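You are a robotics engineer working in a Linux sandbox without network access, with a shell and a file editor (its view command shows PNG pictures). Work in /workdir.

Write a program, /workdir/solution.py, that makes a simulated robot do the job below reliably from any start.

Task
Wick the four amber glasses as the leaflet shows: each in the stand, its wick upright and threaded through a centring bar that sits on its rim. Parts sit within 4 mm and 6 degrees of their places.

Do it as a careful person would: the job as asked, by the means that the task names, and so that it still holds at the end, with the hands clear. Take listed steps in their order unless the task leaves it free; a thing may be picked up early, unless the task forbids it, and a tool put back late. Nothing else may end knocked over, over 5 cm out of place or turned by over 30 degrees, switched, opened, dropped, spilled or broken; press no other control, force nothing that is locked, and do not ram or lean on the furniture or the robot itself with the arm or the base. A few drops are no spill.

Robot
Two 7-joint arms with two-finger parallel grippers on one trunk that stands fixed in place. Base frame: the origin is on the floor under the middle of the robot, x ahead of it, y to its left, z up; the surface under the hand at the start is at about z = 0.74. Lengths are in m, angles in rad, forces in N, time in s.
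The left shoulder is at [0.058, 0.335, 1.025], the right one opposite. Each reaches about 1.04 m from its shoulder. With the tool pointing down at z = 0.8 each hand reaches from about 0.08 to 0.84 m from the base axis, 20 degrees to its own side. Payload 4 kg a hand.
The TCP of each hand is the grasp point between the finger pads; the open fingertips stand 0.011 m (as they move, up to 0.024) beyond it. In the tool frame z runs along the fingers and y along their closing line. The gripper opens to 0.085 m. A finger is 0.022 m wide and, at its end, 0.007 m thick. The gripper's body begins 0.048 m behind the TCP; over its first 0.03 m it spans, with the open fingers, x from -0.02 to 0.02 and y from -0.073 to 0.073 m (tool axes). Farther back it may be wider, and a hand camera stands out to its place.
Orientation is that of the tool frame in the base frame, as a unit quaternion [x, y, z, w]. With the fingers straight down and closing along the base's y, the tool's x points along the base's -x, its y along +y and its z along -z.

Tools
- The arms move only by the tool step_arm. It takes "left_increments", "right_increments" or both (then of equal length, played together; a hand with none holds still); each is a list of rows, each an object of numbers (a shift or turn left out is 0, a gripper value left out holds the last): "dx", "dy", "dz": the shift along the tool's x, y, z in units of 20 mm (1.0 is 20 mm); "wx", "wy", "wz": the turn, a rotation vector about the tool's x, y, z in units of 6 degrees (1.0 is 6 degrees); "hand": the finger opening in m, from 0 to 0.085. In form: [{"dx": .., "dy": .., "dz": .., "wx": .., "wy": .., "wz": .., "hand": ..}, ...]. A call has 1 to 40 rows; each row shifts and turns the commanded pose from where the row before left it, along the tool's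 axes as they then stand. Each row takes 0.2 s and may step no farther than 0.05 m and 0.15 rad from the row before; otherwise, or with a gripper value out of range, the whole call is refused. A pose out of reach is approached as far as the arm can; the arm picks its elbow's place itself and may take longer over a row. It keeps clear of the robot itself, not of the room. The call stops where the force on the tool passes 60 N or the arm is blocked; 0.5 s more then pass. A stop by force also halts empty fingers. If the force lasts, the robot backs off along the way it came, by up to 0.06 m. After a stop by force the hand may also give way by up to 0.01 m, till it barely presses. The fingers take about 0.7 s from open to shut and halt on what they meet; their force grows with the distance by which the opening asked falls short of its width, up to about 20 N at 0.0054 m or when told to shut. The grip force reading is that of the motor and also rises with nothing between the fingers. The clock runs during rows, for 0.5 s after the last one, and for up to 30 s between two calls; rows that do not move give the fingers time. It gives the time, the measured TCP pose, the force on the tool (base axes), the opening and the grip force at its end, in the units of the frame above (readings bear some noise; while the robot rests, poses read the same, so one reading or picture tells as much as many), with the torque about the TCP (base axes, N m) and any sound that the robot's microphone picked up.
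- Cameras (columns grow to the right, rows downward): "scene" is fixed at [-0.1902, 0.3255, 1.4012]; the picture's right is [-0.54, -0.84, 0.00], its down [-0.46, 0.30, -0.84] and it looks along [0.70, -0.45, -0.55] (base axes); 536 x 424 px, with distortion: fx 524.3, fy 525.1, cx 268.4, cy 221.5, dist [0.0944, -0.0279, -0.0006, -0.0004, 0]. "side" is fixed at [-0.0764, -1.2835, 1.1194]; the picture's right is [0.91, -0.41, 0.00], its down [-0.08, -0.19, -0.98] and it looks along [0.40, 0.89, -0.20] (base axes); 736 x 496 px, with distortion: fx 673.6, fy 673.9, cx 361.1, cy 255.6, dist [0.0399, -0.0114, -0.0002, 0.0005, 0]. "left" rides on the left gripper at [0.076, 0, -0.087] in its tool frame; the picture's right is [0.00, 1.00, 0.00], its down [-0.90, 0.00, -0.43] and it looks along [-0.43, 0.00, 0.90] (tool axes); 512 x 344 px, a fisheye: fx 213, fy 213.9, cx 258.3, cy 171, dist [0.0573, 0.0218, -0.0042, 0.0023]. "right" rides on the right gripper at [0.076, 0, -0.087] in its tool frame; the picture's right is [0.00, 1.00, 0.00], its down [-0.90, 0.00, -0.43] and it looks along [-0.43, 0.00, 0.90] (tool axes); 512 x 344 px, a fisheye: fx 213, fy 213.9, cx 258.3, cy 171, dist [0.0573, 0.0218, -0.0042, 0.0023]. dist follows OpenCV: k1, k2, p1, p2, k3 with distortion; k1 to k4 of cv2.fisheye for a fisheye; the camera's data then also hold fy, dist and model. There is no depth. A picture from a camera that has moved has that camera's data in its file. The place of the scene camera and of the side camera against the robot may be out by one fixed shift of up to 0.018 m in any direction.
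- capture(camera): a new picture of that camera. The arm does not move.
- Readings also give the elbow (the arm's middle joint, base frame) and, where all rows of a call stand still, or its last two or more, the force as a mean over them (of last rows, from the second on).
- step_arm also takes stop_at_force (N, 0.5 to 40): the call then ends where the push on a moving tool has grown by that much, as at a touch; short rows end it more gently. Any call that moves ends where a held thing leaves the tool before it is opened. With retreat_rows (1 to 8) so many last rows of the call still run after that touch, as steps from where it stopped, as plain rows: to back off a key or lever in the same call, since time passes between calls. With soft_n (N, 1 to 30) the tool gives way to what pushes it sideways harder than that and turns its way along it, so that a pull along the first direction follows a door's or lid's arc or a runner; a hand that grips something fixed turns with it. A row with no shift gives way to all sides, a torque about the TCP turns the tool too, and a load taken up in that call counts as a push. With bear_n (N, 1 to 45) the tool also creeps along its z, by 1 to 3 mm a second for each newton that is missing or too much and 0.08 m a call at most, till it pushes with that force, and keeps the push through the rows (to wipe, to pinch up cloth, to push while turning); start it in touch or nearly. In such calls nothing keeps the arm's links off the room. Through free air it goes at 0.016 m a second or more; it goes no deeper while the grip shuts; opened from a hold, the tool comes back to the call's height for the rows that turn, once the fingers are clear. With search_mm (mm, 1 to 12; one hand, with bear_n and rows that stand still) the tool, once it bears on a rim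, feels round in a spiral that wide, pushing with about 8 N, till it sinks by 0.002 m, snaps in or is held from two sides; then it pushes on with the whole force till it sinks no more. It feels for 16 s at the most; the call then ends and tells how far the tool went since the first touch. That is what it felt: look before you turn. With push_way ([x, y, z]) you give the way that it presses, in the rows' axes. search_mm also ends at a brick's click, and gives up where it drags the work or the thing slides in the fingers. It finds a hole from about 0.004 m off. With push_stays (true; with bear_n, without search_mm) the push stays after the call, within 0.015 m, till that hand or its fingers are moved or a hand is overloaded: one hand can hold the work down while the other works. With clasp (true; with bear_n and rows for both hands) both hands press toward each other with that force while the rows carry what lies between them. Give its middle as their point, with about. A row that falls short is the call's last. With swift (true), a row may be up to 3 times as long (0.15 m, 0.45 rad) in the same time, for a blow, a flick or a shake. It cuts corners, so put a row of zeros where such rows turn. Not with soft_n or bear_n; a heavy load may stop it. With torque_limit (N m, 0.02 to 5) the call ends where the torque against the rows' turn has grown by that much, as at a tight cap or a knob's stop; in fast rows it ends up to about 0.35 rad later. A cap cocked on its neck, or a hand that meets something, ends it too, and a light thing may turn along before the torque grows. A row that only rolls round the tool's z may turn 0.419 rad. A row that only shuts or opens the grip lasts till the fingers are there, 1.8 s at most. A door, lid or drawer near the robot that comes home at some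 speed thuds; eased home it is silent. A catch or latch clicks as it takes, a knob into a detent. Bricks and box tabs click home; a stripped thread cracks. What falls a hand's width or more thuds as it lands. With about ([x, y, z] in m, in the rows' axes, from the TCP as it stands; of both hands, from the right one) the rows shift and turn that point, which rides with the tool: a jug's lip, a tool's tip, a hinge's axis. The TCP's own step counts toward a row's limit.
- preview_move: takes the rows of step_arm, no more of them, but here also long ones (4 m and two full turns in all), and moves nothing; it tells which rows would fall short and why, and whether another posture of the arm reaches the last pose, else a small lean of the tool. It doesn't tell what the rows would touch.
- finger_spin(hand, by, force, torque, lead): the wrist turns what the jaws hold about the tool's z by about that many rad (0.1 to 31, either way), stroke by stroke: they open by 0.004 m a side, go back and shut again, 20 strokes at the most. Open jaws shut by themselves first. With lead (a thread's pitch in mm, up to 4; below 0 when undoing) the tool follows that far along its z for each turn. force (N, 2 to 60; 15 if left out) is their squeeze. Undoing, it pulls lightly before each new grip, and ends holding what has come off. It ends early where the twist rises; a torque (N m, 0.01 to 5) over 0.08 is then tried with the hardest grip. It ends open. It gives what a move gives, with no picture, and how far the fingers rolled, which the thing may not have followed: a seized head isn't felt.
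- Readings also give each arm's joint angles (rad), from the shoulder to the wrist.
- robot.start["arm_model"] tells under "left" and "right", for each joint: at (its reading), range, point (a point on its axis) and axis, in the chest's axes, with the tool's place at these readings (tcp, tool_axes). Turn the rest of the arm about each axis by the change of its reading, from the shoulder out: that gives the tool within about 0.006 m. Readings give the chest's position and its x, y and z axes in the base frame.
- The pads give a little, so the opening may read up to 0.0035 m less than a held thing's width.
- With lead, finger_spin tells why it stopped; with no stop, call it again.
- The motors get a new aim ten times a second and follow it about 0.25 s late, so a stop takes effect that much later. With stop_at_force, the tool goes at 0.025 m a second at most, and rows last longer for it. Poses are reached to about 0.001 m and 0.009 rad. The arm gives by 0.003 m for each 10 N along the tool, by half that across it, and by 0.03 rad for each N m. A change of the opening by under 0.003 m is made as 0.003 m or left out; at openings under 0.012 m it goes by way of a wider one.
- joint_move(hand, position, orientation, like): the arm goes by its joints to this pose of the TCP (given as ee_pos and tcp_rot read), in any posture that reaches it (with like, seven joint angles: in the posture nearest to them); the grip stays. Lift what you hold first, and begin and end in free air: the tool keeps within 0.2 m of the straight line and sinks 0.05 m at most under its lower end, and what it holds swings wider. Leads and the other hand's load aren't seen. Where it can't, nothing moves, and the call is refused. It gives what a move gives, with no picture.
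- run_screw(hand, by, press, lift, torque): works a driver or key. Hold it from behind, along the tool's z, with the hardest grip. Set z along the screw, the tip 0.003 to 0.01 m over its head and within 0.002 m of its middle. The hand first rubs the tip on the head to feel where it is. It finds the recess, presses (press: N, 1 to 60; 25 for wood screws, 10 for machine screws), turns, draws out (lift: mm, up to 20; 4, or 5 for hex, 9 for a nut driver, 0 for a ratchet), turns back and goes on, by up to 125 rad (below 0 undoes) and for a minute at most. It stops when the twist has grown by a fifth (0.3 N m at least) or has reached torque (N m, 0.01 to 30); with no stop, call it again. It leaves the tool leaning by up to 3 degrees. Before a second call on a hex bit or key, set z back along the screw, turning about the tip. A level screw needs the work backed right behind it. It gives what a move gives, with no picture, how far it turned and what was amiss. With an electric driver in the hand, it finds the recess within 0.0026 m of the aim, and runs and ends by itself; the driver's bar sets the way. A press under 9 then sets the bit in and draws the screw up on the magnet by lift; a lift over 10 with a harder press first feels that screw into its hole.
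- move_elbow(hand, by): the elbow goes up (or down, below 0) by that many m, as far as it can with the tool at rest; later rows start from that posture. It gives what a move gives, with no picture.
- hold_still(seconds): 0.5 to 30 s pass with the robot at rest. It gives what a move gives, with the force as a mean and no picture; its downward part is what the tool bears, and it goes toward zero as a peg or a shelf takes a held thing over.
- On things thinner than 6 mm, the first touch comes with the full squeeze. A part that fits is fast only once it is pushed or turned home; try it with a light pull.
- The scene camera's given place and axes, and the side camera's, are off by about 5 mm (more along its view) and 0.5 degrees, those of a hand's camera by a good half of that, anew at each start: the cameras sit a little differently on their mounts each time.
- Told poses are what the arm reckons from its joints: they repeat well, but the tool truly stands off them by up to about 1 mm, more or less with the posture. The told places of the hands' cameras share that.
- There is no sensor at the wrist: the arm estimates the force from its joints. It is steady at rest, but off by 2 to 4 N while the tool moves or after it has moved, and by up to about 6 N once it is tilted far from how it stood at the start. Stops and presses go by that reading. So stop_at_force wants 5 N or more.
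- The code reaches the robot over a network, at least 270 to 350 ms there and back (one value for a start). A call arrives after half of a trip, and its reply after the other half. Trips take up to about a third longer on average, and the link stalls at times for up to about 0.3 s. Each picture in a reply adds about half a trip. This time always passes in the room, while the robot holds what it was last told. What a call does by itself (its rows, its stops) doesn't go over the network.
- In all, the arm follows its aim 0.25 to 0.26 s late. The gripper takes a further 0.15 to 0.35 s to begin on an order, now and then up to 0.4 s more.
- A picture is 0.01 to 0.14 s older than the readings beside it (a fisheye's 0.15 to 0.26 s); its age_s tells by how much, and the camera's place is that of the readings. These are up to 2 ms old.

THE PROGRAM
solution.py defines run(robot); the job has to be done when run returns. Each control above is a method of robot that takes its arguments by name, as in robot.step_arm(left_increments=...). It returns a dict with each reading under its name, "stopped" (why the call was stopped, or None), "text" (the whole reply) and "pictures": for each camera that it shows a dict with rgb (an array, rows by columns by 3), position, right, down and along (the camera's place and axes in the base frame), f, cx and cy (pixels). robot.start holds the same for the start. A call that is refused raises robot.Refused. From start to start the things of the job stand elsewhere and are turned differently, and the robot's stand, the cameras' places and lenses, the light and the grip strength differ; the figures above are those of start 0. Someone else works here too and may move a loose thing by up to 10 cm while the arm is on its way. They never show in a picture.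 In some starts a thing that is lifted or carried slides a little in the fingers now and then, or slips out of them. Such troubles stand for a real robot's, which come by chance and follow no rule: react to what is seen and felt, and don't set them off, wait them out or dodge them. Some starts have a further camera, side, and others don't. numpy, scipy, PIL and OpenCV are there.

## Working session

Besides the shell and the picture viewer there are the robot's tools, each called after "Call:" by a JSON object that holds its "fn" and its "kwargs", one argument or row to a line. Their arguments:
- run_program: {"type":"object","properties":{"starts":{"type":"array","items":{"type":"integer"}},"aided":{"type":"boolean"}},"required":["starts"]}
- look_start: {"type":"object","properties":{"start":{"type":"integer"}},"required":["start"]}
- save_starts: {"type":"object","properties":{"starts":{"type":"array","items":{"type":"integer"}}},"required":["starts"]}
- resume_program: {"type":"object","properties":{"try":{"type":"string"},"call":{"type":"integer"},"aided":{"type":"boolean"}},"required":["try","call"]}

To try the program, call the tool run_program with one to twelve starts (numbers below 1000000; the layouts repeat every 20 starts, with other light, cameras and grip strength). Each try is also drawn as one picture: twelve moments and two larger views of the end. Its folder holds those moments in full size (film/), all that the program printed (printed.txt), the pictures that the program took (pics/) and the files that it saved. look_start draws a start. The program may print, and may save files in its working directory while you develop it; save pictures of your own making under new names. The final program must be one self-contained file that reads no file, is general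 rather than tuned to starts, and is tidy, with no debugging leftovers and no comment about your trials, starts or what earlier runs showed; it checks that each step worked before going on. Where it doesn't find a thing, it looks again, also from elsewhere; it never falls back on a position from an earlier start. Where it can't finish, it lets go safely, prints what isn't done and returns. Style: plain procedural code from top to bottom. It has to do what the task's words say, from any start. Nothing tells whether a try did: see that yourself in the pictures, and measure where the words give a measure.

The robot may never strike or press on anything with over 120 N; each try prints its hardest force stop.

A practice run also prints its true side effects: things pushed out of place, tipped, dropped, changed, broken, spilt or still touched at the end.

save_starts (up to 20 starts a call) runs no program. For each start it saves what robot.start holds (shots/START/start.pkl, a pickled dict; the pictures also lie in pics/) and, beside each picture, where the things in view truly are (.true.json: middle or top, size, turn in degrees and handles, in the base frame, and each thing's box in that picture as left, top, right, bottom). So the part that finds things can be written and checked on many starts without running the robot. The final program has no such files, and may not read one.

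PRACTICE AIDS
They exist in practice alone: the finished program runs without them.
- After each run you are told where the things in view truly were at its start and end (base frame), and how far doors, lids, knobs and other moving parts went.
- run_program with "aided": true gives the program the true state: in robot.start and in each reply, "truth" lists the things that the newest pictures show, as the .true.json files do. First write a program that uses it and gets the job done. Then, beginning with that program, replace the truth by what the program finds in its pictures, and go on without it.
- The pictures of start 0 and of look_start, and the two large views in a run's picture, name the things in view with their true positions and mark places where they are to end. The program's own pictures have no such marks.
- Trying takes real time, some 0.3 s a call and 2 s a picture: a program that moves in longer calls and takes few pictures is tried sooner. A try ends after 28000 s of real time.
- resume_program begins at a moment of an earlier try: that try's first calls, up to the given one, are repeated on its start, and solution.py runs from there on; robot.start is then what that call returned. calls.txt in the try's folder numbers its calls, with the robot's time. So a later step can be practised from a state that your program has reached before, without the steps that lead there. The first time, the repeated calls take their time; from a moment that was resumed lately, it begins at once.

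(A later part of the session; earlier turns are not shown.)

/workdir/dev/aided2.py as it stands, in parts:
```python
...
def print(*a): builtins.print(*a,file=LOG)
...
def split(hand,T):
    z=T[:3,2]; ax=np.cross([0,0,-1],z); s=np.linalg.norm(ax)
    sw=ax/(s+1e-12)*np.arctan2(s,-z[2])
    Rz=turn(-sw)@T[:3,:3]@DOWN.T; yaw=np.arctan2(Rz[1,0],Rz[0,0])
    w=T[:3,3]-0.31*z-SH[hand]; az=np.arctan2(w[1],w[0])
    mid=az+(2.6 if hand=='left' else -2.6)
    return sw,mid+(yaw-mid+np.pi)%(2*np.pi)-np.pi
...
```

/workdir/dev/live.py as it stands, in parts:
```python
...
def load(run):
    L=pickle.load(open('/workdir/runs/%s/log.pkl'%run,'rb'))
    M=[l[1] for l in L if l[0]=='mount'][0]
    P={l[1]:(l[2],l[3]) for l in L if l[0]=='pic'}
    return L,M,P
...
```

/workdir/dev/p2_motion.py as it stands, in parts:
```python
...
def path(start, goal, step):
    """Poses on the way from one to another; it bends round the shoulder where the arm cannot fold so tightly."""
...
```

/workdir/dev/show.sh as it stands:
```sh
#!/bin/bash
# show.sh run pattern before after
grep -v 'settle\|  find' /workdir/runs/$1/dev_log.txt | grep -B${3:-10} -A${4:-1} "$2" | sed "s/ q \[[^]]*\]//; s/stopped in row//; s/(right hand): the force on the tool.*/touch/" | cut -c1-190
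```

View /workdir/v/a.png

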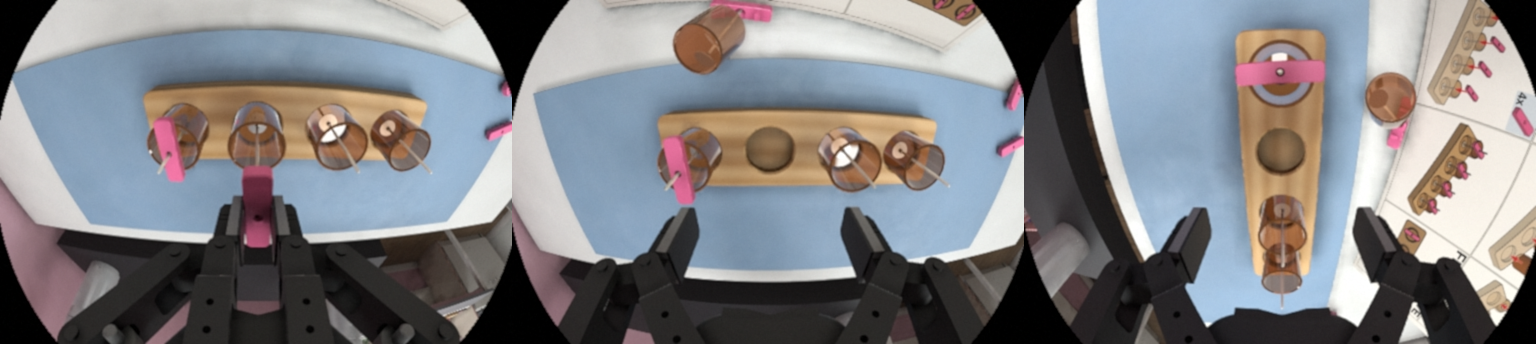

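```bash
cd /workdir; grep -v '   m[0-9]\|      pic' runs/014_start131/dev_log.txt | head -24 | cut -c1-170; echo; dev/show.sh 014_start132 "TROUBLE" 16 6
```

```text
joint_move [0.5202, 0.3305, 1.4003] [-0.22, -0.182, -0.143, 1.293, -0.093, 1.066, 0.072] [-0.0157, 0.319, 1.4389] None
joint_move [0.4503, -0.4199, 1.07] [-0.236, 0.22, -0.009, 1.531, 0.003, 1.393, 0.23] [0.1482, -0.3571, 1.435] None
      find board 0.91 0.29 (0.5049 -0.1206 0.7445 t0 h90)
      find board 0.35 0.17 (0.2694 -0.3590 0.7445 t0 h180)
      find board 0.32 0.04 (0.3301 -0.1295 0.7445 t0 h101)
      find stand 0.98 0.30 (0.5732 -0.1153 0.7630 t0 h90)
TROUBLE the stand on its board is not in sight
      find board 0.87 0.32 (0.5048 -0.1181 0.7445 t0 h90)
      find stand 0.99 0.33 (0.5732 -0.1165 0.7630 t0 h90)
CAL 0.73 (0.5686 -0.1200 0.7622 t0 h90) [1.2 0.8 8.3] [ 2.2  2.1 -4.3]
      settle glass 0.31/0.17/t16 0.31/0.17/t19 0.30/0.16/t13
      settle glass 0.36/0.23/t26 0.34/0.19/t14 0.33/0.20/t29
      find glass 0.84 0.23 (0.5794 -0.2458 0.7793 t26 h60)
      settle glass 0.29/0.16/t26 0.27/0.14/t30 0.25/0.12/t30
      find glass 0.49 0.16 (0.5602 -0.2176 0.7886 t26 h0)
      settle glass 0.26/0.12/t20 0.26/0.24/t83 0.21/0.08/t31
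      find glass 0.39 0.12 (0.5537 -0.2540 0.7811 t20 h60)
  INSPECT glass 0 0.17 None 
      stand 0.73 (0.5687 -0.1200 0.7622 t0 h90)
      settle glass 0.30/0.16/t19 0.30/0.23/t63 0.30/0.15/t17
      settle glass 0.34/0.20/t27 0.30/0.17/t22 0.30/0.15/t9
      find glass 0.74 0.20 (0.5736 -0.1609 0.7793 t27 h-0)
      settle glass 0.23/0.09/t14 0.23/0.10/t30 0.20/0.05/t4
      find glass 0.45 0.09 (0.5546 -0.1405 0.7900 t14 h-0)

   m207 14 (0.5180 -0.0823 0.9011 yaw-89 lean0) err [ 0.  -0.1 -0.2] w 0.0853 F [-1.1, -0.4, -0.2] t466 
      pic 208
  INSPECT glass 2 0.53 (0.5174 -0.0821 0.7924 t1 h-179) off [ 0.6 -0.   0.6] t0.9 h-0.0 ok
  INSPECT bar 2 0.60 (0.5173 -0.0823 0.8223 t2 h-179) off [0.4 0.1 1. ] t1.9 h0.5 ok
  INSPECT wick 2 0.62 (0.5182 -0.0821 0.8132 t0 h-179) off [-0.5 -0.1  0.1] t0.4 h0.0 ok
      stand 0.66 (0.5188 -0.1208 0.7623 t0 h91)
FILL bar 1 bar (0.6057 -0.3484 0.7560 t0 h97) cpu 27
   m209 15 (0.5839 -0.3479 0.8747 yaw-173 lean15) err [-1.1  0.   1.4] w 0.0853 F [-1.4, -0.5, -0.1] t472 
      pic 210
   m211 14 (0.5853 -0.3482 0.8326 yaw-263 lean15) err [ 0.3 -0.3 -0.7] w 0.0853 F [-1.3, -0.6, 0.4] t476 
      pic 212
  CLOSE bar 0.80 0.72 (0.6060 -0.3491 0.7564 t1 h97)
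  PLAN 1.24 (0.6060 -0.3488 0.7783 yaw-263 lean1) 0.016
   m213 6 (0.6054 -0.3489 0.8018 yaw-263 lean1) err [-0.6 -0.1 -0.5] w 0.0305 F [-1.7, -1.3, -0.2] t479 
   m214 7 (0.6060 -0.3490 0.7780 yaw-263 lean1) err [ 0.  -0.2 -0.3] w 0.0305 F [-1.6, -1.1, -0.1] t481 
   m215 3 (0.6061 -0.3488 0.7785 yaw-263 lean1) err  w 0.0088 F [-1.9, -1.1, -0.4] t483 
TROUBLE the fingers did not close on the bar
   m216 3 (0.6061 -0.3488 0.7785 yaw-263 lean1) err  w 0.02 F [-1.9, -1.0, -0.5] t485 
   m217 8 (0.6056 -0.3487 0.9298 yaw-263 lean1) err [-0.5  0.1 -0.2] w 0.02 F [-0.9, -0.2, 0.6] t487 
   m218 13 (0.5004 -0.5202 0.9795 yaw-180 lean0) err [ 0.4 -0.2 -0.5] w 0.0853 F [-1.2, 0.2, -0.1] t491 
      pic 219
   m220 9 (0.3791 -0.3768 0.9805 yaw-180 lean0) err [-0.9 -0.8  0.5] w 0.0853 F [-0.7, 0.6, 0.1] t494 
      pic 221
--
  CLOSE bar 0.65 0.56 (0.5183 -0.1575 0.8222 t1 h-179)
  PLAN 1.45 (0.5180 -0.1575 0.8386 yaw-89 lean1) 0.064
   m289 4 (0.5179 -0.1578 0.8543 yaw-88 lean1) err [-0.1 -0.3 -0.3] w 0.078 F [-0.9, -1.7, 0.2] t627 
   m290 5 (0.5188 -0.1577 0.8388 yaw-89 lean1) err [ 0.8 -0.2  0.2] w 0.078 F [-2.3, -0.2, 0.8] t628 
   m291 3 (0.5187 -0.1573 0.8390 yaw-89 lean1) err  w 0.064 F [-2.4, -0.1, 1.0] t631 
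   m292 5 (0.5182 -0.1575 0.9024 yaw-89 lean1) err [-0.5 -0.2  0.2] w 0.064 F [-0.4, -0.9, 0.2] t633 
   m293 3 (0.5194 -0.1608 0.9019 yaw-89 lean1) err [ 0.1 -0.4 -0.3] w 0.064 F [-1.1, -1.3, 0.4] t634 
      pic 294
      stand 0.54 (0.5180 -0.1205 0.7623 t0 h91)
  HELD bar 0.52 slid [-0.2  0.1 -0.2] [ 0.1 -0.  -0.1] (0.5188 -0.1611 0.8853 t0 h-179) 0.52 0.55 0.04 0.03 0.02 0.44 0.56 0.37 0.03 0.02
   m295 3 (0.5180 -0.1559 0.8809 yaw-89 lean0) err [-0.6  0.1  0.4] w 0.064 F [-2.7, -0.7, -0.2] t636 
   m296 12 (0.5198 -0.1564 0.8754 yaw-90 lean1) err [ 0.6  3.8 40.4] w 0.064 F [-2.2, -0.2, 0.9] t638 {'stopped': ' 4 touch
   m297 11 (0.5186 -0.1563 0.8755 yaw-90 lean0) err [-0.6  3.9 40.5] w 0.064 F [-2.2, -0.9, 1.2] t639 {'stopped': ' 3 touch
   m298 12 (0.5191 -0.1565 0.8754 yaw-90 lean0) err [-0.1  3.7 43.4] w 0.064 F [-1.7, -1.3, 2.1] t641 {'stopped': ' 3 touch
   m299 12 (0.5193 -0.1564 0.8753 yaw-90 lean0) err [ 0.1  3.8 46.3] w 0.064 F [-2.2, -1.6, 2.5] t642 {'stopped': ' 3 touch
  DOWN [ 0.1  3.8 37.3] (0.5187 -0.1568 0.8587 t0 h-179)
TROUBLE the bar did not go down to its place
   m300 4 (0.5188 -0.1565 0.9083 yaw-90 lean0) err [-0.5 -0.1 -0.3] w 0.064 F [-2.3, -1.3, -0.5] t644 
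   m301 12 (0.4770 -0.4213 0.9099 yaw-90 lean0) err [ 0.4 -0.3  1.3] w 0.064 F [-1.3, -0.4, -0.2] t647 
   m302 3 (0.4776 -0.4202 0.9096 yaw-90 lean0) err [ 1.   0.8 -0.3] w 0.064 F [-1.2, -0.5, -0.3] t649 
   m303 36 (0.4765 -0.4196 0.7734 yaw-90 lean0) err [-0.1  1.4  3.8] w 0.064 F [-1.8, -0.5, 0.7] t657 {'stopped': ' 36 touch
  DOWN [-0.1  1.4  0.8] (0.4759 -0.4199 0.7568 t0 h-180)
   m304 3 (0.4766 -0.4196 0.7734 yaw-90 lean0) err  w 0.0752 F [-1.7, -0.6, 0.3] t658 
```

```bash
cd /workdir; grep -v 'settle\|  find\|   m[0-9]\|      pic\|      stand' runs/014_start132/dev_log.txt | cut -c1-170 | sed -n '/TROUBLE the fingers/,$p' | grep -v "^SURVEY [gwbs]... *(.*True"; cat > /tmp/a.py <<'E'
import sys; sys.path.insert(0,'/workdir/dev')
from live import *
L,M,P=load('014_start132')
for n in sorted(P):
  if n>=208 and n<300:
    print(n,[(t['name'][-4:],t['centre'],t['tilt']) for t in P[n][1] if (abs(t['centre'][1]+0.16)<0.02 and 'lea' not in t['name']) or ('bar' in t['name'] and t['centre'][0]>0.56)])
E
python /tmp/a.py | cut -c1-220
```

```text
TROUBLE the fingers did not close on the bar
  INSPECT glass 0 0.71 (0.5196 -0.2388 0.7922 t1 h-179) off [0.4 0.6 0.4] t0.9 h-0.0 ok
  INSPECT bar 0 0.05 None 
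  INSPECT wick 0 0.69 (0.5198 -0.2382 0.8139 t1 h-179) off [-0.  -0.3  0.8] t0.5 h-0.0 ok
  INSPECT glass 1 0.69 (0.5190 -0.1614 0.7925 t1 h-179) off [-0.1  1.3  0.6] t0.6 h0.0 ok
  INSPECT bar 1 0.06 None 
  INSPECT wick 1 0.69 (0.5200 -0.1615 0.8135 t0 h-179) off [-1.   0.7  0.3] t0.2 h0.0 ok
  INSPECT glass 2 0.53 (0.5180 -0.0821 0.7928 t1 h-179) off [ 0.  -0.1  0.9] t1.1 h-0.0 ok
  INSPECT bar 2 0.60 (0.5178 -0.0823 0.8224 t2 h-179) off [0.2 0.1 1.1] t2.3 h0.7 ok
  INSPECT wick 2 0.63 (0.5187 -0.0820 0.8133 t0 h-179) off [-0.7 -0.1  0.1] t0.2 h0.0 ok
  INSPECT glass 3 0.51 (0.5181 -0.0038 0.7928 t1 h-179) off [-1.1 -0.3  1. ] t1.2 h-0.0 ok
  INSPECT bar 3 0.62 (0.5172 -0.0048 0.8221 t3 h-179) off [0.3 0.8 0.8] t2.8 h0.4 ok
  INSPECT wick 3 0.67 (0.5174 -0.0058 0.8132 t0 h-179) off [0.1 1.8 0.1] t0.1 h0.0 ok
SURVEY board (0.4560 -0.1214 0.7445 t0 h91) None False
SURVEY stand (0.5185 -0.1212 0.7623 t0 h91) None False
SURVEY glass (0.5196 -0.2388 0.7922 t1 h-179) 0 True
SURVEY glass (0.5190 -0.1614 0.7925 t1 h-179) 1 True
SURVEY glass (0.5180 -0.0821 0.7928 t1 h-179) 2 True
SURVEY glass (0.5181 -0.0038 0.7928 t1 h-179) 3 True
SURVEY bar (0.3140 -0.4757 0.7554 t1 h123) None False
SURVEY bar (0.5431 -0.3497 0.7567 t90 h97) None False
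FILL bar 1 bar (0.3140 -0.4757 0.7554 t1 h123) cpu 31
  CLOSE bar 0.77 0.82 (0.3130 -0.4731 0.7561 t1 h123)
  PLAN 0.91 (0.3129 -0.4726 0.7780 yaw-237 lean1) 0.016
  HELD bar 0.41 slid [-0.1 -0.8 -1.5] [-0.1  2.4 -0.2] (0.5178 -0.1610 0.8925 t2 h1) 0.41 0.17 0.16 0.11 0.14 0.35 0.39 0.18 0.12 0.12
  DOWN [-0.6 -1.3  2.7] (0.5183 -0.1621 0.8241 t0 h1)
  INSPECT glass 1 0.50 (0.5181 -0.1616 0.7924 t1 h-179) off [0.9 1.4 0.5] t1.2 h0.0 ok
  INSPECT bar 1 0.65 (0.5183 -0.1630 0.8217 t1 h-179) off [0.2 2.1 0.3] t0.7 h0.6 BAD
  INSPECT wick 1 0.67 (0.5188 -0.1626 0.8133 t2 h-179) off [-0.3  1.7  0.1] t1.7 h-0.0 ok
FILL bar 1 bar (0.5183 -0.1630 0.8217 t1 h-179) cpu 33
  CLOSE bar 0.58 0.50 (0.5184 -0.1628 0.8226 t1 h-179)
  PLAN 1.42 (0.5181 -0.1628 0.8391 yaw-89 lean1) 0.064
  HELD bar 0.54 slid [-3.4 -0.3  5. ] [ 0.2 -0.1 -0.3] (0.5180 -0.1650 0.8805 t0 h1) 0.46 0.48 0.04 0.03 0.04 0.45 0.54 0.38 0.04 0.04
  DOWN [ 0.7 -0.  -3.5] (0.5194 -0.1609 0.8178 t0 h1)
  INSPECT glass 1 0.56 (0.5182 -0.1611 0.7919 t1 h-179) off [0.7 1.  0. ] t0.9 h-0.0 ok
  INSPECT bar 1 0.68 (0.5181 -0.1576 0.8221 t1 h-178) off [ 0.4 -3.1  0.7] t1.2 h1.3 BAD
  INSPECT wick 1 0.67 (0.5190 -0.1587 0.8132 t3 h-179) off [-0.4 -2.   0. ] t3.3 h0.0 ok
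FILL bar 1 bar (0.5181 -0.1576 0.8221 t1 h-178) cpu 35
  CLOSE bar 0.65 0.56 (0.5183 -0.1575 0.8222 t1 h-179)
  PLAN 1.45 (0.5180 -0.1575 0.8386 yaw-89 lean1) 0.064
  HELD bar 0.52 slid [-0.2  0.1 -0.2] [ 0.1 -0.  -0.1] (0.5188 -0.1611 0.8853 t0 h-179) 0.52 0.55 0.04 0.03 0.02 0.44 0.56 0.37 0.03 0.02
  DOWN [ 0.1  3.8 37.3] (0.5187 -0.1568 0.8587 t0 h-179)
TROUBLE the bar did not go down to its place
  DOWN [-0.1  1.4  0.8] (0.4759 -0.4199 0.7568 t0 h-180)
  INSPECT glass 0 0.72 (0.5198 -0.2390 0.7921 t1 h-179) off [0.1 0.8 0.2] t1.0 h-0.0 ok
  INSPECT bar 0 0.07 None 
  INSPECT wick 0 0.77 (0.5196 -0.2387 0.8138 t0 h-179) off [0.2 0.1 0.7] t0.1 h0.0 ok
  INSPECT glass 1 0.69 (0.5189 -0.1614 0.7920 t1 h-179) off [0.  1.3 0.2] t0.8 h0.0 ok
  INSPECT bar 1 0.06 None 
  INSPECT wick 1 0.78 (0.5202 -0.1612 0.8136 t0 h-179) off [-1.2  0.4  0.5] t0.0 h-0.0 ok
  INSPECT glass 2 0.50 (0.5171 -0.0821 0.7926 t1 h-179) off [ 0.9 -0.   0.7] t0.8 h0.0 ok
  INSPECT bar 2 0.56 (0.5181 -0.0820 0.8231 t2 h-179) off [-0.6 -0.1  1.7] t2.1 h0.1 ok
  INSPECT wick 2 0.62 (0.5183 -0.0823 0.8132 t0 h-179) off [-0.8  0.1  0.1] t0.2 h0.0 ok
  INSPECT glass 3 0.50 (0.5174 -0.0041 0.7928 t1 h-179) off [-0.4 -0.   0.9] t0.8 h0.0 ok
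  INSPECT bar 3 0.66 (0.5172 -0.0047 0.8226 t1 h-179) off [-0.   0.6  1.3] t0.9 h0.1 ok
  INSPECT wick 3 0.64 (0.5173 -0.0058 0.8133 t0 h-179) off [-0.1  1.6  0.1] t0.2 h-0.0 ok
SURVEY board (0.4536 -0.1196 0.7445 t0 h90) None False
SURVEY stand (0.5185 -0.1212 0.7623 t0 h91) None False
SURVEY glass (0.5198 -0.2390 0.7921 t1 h-179) 0 True
SURVEY glass (0.5189 -0.1614 0.7920 t1 h-179) 1 True
SURVEY glass (0.5171 -0.0821 0.7926 t1 h-179) 2 True
SURVEY glass (0.5174 -0.0041 0.7928 t1 h-179) 3 True
SURVEY bar (0.4771 -0.4188 0.7593 t1 h0) None False
SURVEY bar (0.5463 -0.3488 0.7565 t89 h98) None False
FILL bar 1 bar (0.4771 -0.4188 0.7593 t1 h0) cpu 40
  CLOSE bar 0.78 0.84 (0.4761 -0.4199 0.7560 t1 h1)
  PLAN 0.64 (0.4759 -0.4198 0.7780 yaw-179 lean1) 0.016
  HELD bar 0.43 slid [-0.   0.7 -1.2] [ 0.1  1.5 -0.1] (0.5195 -0.1610 0.8930 t2 h-179) 0.43 0.20 0.18 0.10 0.14 0.28 0.35 0.20 0.19 0.16
  DOWN [2.2 0.3 2.3] (0.5211 -0.1605 0.8236 t0 h-179)
  INSPECT glass 1 0.54 (0.5190 -0.1612 0.7923 t1 h-179) off [-0.   1.1  0.4] t0.7 h-0.0 ok
  INSPECT bar 1 0.65 (0.5198 -0.1619 0.8215 t0 h-178) off [-0.8  1.2  0.2] t0.4 h1.1 ok
  INSPECT wick 1 0.55 (0.5205 -0.1620 0.8131 t1 h-179) off [-1.5  1.3 -0. ] t1.4 h-0.0 ok
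FILL bar 0 bar (0.5463 -0.3488 0.7565 t89 h98) cpu 42
  CLOSE bar 0.62 0.79 (0.5460 -0.3505 0.7564 t89 h97)
  PLAN 3.84 (0.5378 -0.3512 0.7715 yaw-173 lean24) 0.064
  HELD bar 0.18 slid [0.5 0.  0.1] [ 0.   0.4 -0. ] (0.5193 -0.2391 0.8924 t0 h-179) 0.18 0.18 0.00 0.00 0.01 0.12 0.18 0.19 0.00 0.00
  DOWN [-0.1 -0.3 -0.1] (0.5197 -0.2388 0.8214 t0 h-179)
  INSPECT glass 0 0.54 (0.5201 -0.2391 0.7918 t2 h-179) off [-0.2  0.9 -0. ] t1.5 h0.0 ok
  INSPECT bar 0 0.71 (0.5209 -0.2407 0.8218 t1 h-179) off [-0.9  2.1  0.4] t0.5 h0.2 BAD
  INSPECT wick 0 0.73 (0.5198 -0.2395 0.8133 t2 h-179) off [0.3 0.8 0.1] t2.1 h0.0 ok
FILL bar 0 bar (0.5209 -0.2407 0.8218 t1 h-179) cpu 44
  CLOSE bar 0.61 0.51 (0.5207 -0.2405 0.8228 t2 h-179)
  PLAN 1.36 (0.5200 -0.2405 0.8447 yaw-179 lean2) 0.016
  HELD bar 0.53 slid [-0.1 -0.2 -1.1] [-0.   1.5 -0.2] (0.5201 -0.2388 0.8868 t1 h-179) 0.53 0.53 0.20 0.14 0.21 0.39 0.46 0.33 0.25 0.15
  DOWN [0.5 0.  3.7] (0.5206 -0.2386 0.8250 t0 h-179)
  INSPECT glass 0 0.55 (0.5201 -0.2388 0.7921 t1 h-179) off [-0.2  0.7  0.2] t1.3 h-0.0 ok
  INSPECT bar 0 0.66 (0.5202 -0.2389 0.8221 t1 h-179) off [-0.1  0.5  0.8] t0.7 h0.7 ok
  INSPECT wick 0 0.71 (0.5196 -0.2385 0.8132 t0 h-179) off [0.4 0.  0. ] t0.3 h0.0 ok
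  INSPECT glass 0 0.54 (0.5194 -0.2385 0.7919 t1 h-179) off [0.6 0.3 0.1] t0.8 h-0.0 ok
  INSPECT bar 0 0.61 (0.5195 -0.2389 0.8214 t2 h-178) off [0.1 0.6 0. ] t2.4 h1.4 ok
  INSPECT wick 0 0.66 (0.5197 -0.2385 0.8131 t0 h-179) off [-0.   0.2 -0. ] t0.3 h-0.0 ok
  INSPECT glass 1 0.53 (0.5191 -0.1606 0.7925 t1 h-179) off [-0.2  0.5  0.7] t1.2 h-0.0 ok
  INSPECT bar 1 0.61 (0.5198 -0.1613 0.8222 t1 h-178) off [-0.8  0.9  0.9] t0.6 h0.9 ok
  INSPECT wick 1 0.55 (0.5202 -0.1607 0.8132 t1 h-179) off [-1.2  0.3  0.1] t0.6 h-0.0 ok
  INSPECT glass 2 0.51 (0.5176 -0.0817 0.7929 t1 h-179) off [ 0.4 -0.5  1.1] t1.4 h-0.0 ok
  INSPECT bar 2 0.56 (0.5177 -0.0823 0.8219 t1 h-179) off [0.1 0.3 0.5] t0.7 h0.6 ok
  INSPECT wick 2 0.61 (0.5183 -0.0817 0.8132 t1 h-179) off [-0.5 -0.2  0.1] t0.8 h0.0 ok
  INSPECT glass 3 0.52 (0.5178 -0.0039 0.7927 t1 h-179) off [-0.8 -0.3  0.8] t1.1 h-0.0 ok
  INSPECT bar 3 0.61 (0.5170 -0.0049 0.8214 t0 h-179) off [0.4 0.9 0.1] t0.2 h0.2 ok
  INSPECT wick 3 0.59 (0.5175 -0.0060 0.8133 t0 h-179) off [-0.1  2.   0.1] t0.1 h0.0 ok
VERDICT GOOD glass 1.4/0 1.0/0 1.4/0 1.4/0 | wick 1.0/0 2.2/0 0.0/0 2.2/0 | bar 2.2/1 2.2/1 1.0/1 1.4/0
END cpu 48
208 [('wick', [0.52, -0.16, 0.814], 0), (' bar', [0.606, -0.348, 0.756], 0), ('lass', [0.518, -0.161, 0.793], 0)]
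210 [('wick', [0.52, -0.16, 0.814], 0), (' bar', [0.606, -0.348, 0.756], 0), ('lass', [0.518, -0.161, 0.793], 0)]
212 [('wick', [0.52, -0.16, 0.814], 0), (' bar', [0.606, -0.348, 0.756], 0), ('lass', [0.518, -0.161, 0.793], 0)]
219 [('wick', [0.52, -0.16, 0.814], 0), ('lass', [0.518, -0.161, 0.793], 0)]
221 [('wick', [0.52, -0.16, 0.814], 0), ('lass', [0.518, -0.161, 0.793], 0)]
223 [('wick', [0.52, -0.16, 0.814], 0), ('lass', [0.518, -0.161, 0.793], 0)]
225 [('wick', [0.52, -0.16, 0.814], 0), ('lass', [0.518, -0.161, 0.793], 0)]
227 [('wick', [0.52, -0.16, 0.814], 0), ('lass', [0.518, -0.161, 0.793], 0)]
229 [('wick', [0.52, -0.16, 0.814], 0), ('lass', [0.518, -0.161, 0.793], 0)]
231 [('wick', [0.52, -0.16, 0.814], 0), ('lass', [0.518, -0.161, 0.793], 0)]
233 [('wick', [0.52, -0.16, 0.814], 0), ('lass', [0.518, -0.161, 0.793], 0)]
235 [('wick', [0.52, -0.16, 0.814], 0), ('lass', [0.518, -0.161, 0.793], 0)]
237 [('wick', [0.52, -0.16, 0.814], 0), ('lass', [0.518, -0.161, 0.793], 0)]
239 [('wick', [0.52, -0.16, 0.814], 0), ('lass', [0.518, -0.161, 0.793], 0)]
241 [('wick', [0.52, -0.16, 0.814], 0), ('lass', [0.518, -0.161, 0.793], 0)]
243 [('wick', [0.52, -0.16, 0.814], 0), ('lass', [0.518, -0.161, 0.793], 0)]
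245 [('wick', [0.52, -0.16, 0.814], 0), ('lass', [0.518, -0.161, 0.793], 0)]
247 [('wick', [0.52, -0.16, 0.814], 0), ('lass', [0.518, -0.161, 0.793], 0)]
249 [('wick', [0.52, -0.16, 0.814], 0), ('lass', [0.518, -0.161, 0.793], 0)]
255 [('wick', [0.52, -0.16, 0.814], 0), ('lass', [0.518, -0.161, 0.793], 0), (' bar', [0.517, -0.161, 0.892], 1)]
261 [('wick', [0.519, -0.161, 0.814], 2), ('lass', [0.518, -0.161, 0.793], 0), (' bar', [0.518, -0.162, 0.822], 0)]
263 [('wick', [0.519, -0.161, 0.814], 2), ('lass', [0.518, -0.161, 0.793], 0), (' bar', [0.518, -0.162, 0.822], 0)]
265 [('wick', [0.519, -0.161, 0.814], 2), ('lass', [0.518, -0.161, 0.793], 0), (' bar', [0.518, -0.162, 0.822], 0)]
267 [('wick', [0.519, -0.161, 0.814], 2), ('lass', [0.518, -0.161, 0.793], 0), (' bar', [0.518, -0.162, 0.822], 0)]
273 [('wick', [0.52, -0.16, 0.814], 0), ('lass', [0.518, -0.161, 0.793], 0), (' bar', [0.517, -0.161, 0.885], 1)]
282 [('wick', [0.519, -0.158, 0.814], 4), ('lass', [0.518, -0.16, 0.793], 0), (' bar', [0.518, -0.156, 0.822], 0)]
284 [('wick', [0.519, -0.158, 0.814], 4), ('lass', [0.518, -0.16, 0.793], 0), (' bar', [0.518, -0.156, 0.822], 0)]
286 [('wick', [0.519, -0.158, 0.814], 4), ('lass', [0.518, -0.16, 0.793], 0), (' bar', [0.518, -0.156, 0.822], 0)]
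288 [('wick', [0.519, -0.158, 0.814], 4), ('lass', [0.518, -0.16, 0.793], 0), (' bar', [0.518, -0.156, 0.822], 0)]
294 [('wick', [0.52, -0.16, 0.814], 0), ('lass', [0.518, -0.16, 0.793], 0), (' bar', [0.519, -0.16, 0.885], 1)]
```

```bash
cd /workdir; for r in runs/01*; do grep -H -B1 "left the tool" $r/dev_log.txt | grep "   m" | sed "s/ q \[[^]]*\]//; s/err .* w / w /; s/runs.//; s/dev_log.txt//" | cut -c1-200; done; echo; for r in runs/01*; do grep -H "HELD" $r/dev_log.txt | python3 -c "
import sys,re
for l in sys.stdin:
    m=re.search(r'HELD (\w+) ([\d.]+) slid \[(.*?)\] \[(.*?)\]',l); v=[float(x) for x in m[3].split()]; w=[float(x) for x in m[4].split()]
    if max(map(abs,v))>2.9 or max(map(abs,w))>3.5: print(l.split('/')[1],m[1],m[2],v,w)
"; done
```

```text
013_start121/-   m189 3 (0.4823 -0.4609 0.8302 yaw-270 lean1)  w 0.0027 F [-3.0, -0.3, 0.6] t434 
013_start121/:   m190 6 (0.4821 -0.4604 0.9265 yaw-270 lean1)  w 0.0 F [-1.9, 1.8, -2.2] t436 {'stopped': 'stopped in row 5 (right hand): the held thing left the tool; the commanded pose is now the me
013_start133/-   m153 3 (0.6014 -0.3853 0.8316 yaw-210 lean0)  w 0.0027 F [1.3, -1.3, -1.2] t340 
013_start133/:   m154 6 (0.6010 -0.3857 0.9234 yaw-210 lean1)  w 0.0 F [-0.3, -1.6, -0.9] t342 {'stopped': 'stopped in row 4 (right hand): the held thing left the tool; the commanded pose is now the m
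013_start139/-   m285 7 (0.2139 -0.3407 0.9011 yaw-167 lean30)  w 0.064 F [-0.3, 0.9, -1.0] t612 
013_start139/:   m286 17 (0.4104 -0.2942 0.9015 yaw-108 lean26)  w 0.0568 F [-0.3, 0.7, -2.0] t615 {'stopped': 'stopped in row 12 (right hand): the held thing left the tool; the commanded pose is now 
014_start137/-   m216 3 (0.4685 -0.2137 0.7770 yaw-48 lean11)  w 0.0158 F [-0.9, -1.4, -1.1] t465 
014_start137/:   m217 7 (0.4685 -0.2135 0.8605 yaw-48 lean11)  w 0.0096 F [-1.5, -1.2, -2.1] t467 {'stopped': 'stopped in row 4 (right hand): the held thing left the tool; the commanded pose is now th
014_start137/-   m293 7 (0.4454 -0.4323 0.9148 yaw-199 lean1)  w 0.0158 F [-1.3, -2.2, -2.3] t616 
014_start137/:   m294 12 (0.5508 -0.2411 0.9126 yaw-183 lean0)  w 0.0083 F [-2.6, -1.9, -2.1] t619 {'stopped': 'stopped in row 9 (right hand): the held thing left the tool; the commanded pose is now t

013_start121 wick 0.55 [-0.1, 0.4, 4.3] [0.2, -2.4, 0.0]
013_start121 wick 0.54 [-0.1, 0.1, 4.6] [0.2, -2.2, 0.0]
013_start121 wick 0.70 [5.8, 0.3, -1.8] [0.2, -6.5, 0.0]
013_start122 wick 0.66 [-0.1, 1.3, 10.6] [0.3, -5.4, -0.0]
013_start122 wick 0.64 [-0.0, 0.7, 4.0] [0.2, -2.9, 0.0]
013_start123 wick 0.55 [-0.1, -0.5, 5.5] [0.2, -2.1, 0.0]
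013_start123 wick 0.72 [5.8, -0.1, -1.7] [0.2, -6.8, 0.0]
013_start127 glass 0.45 [-3.0, 0.3, 0.6] [0.0, 0.1, -0.0]
013_start127 wick 0.64 [-0.1, -0.3, 5.9] [-0.2, -2.4, 0.0]
013_start127 bar 0.50 [0.3, 0.2, -2.3] [0.1, 3.8, -0.1]
013_start133 glass 0.42 [-5.9, 0.3, -3.2] [0.1, -3.7, -0.0]
013_start133 wick 0.53 [-0.0, 0.7, 4.9] [0.1, -2.5, -0.0]
013_start139 wick 0.61 [-0.1, -0.8, 4.8] [-0.0, -3.0, 0.0]
013_start139 wick 0.80 [5.8, -0.3, -0.8] [-0.2, -7.1, -0.0]
014_start132 bar 0.54 [-3.4, -0.3, 5.0] [0.2, -0.1, -0.3]
014_start136 wick 0.60 [3.4, 0.5, -0.0] [0.4, -5.0, 0.0]grep: runs/012_start120/dev_log.txt: No such file or directory
grep: runs/012_start120/dev_log.txt: No such file or directory
```

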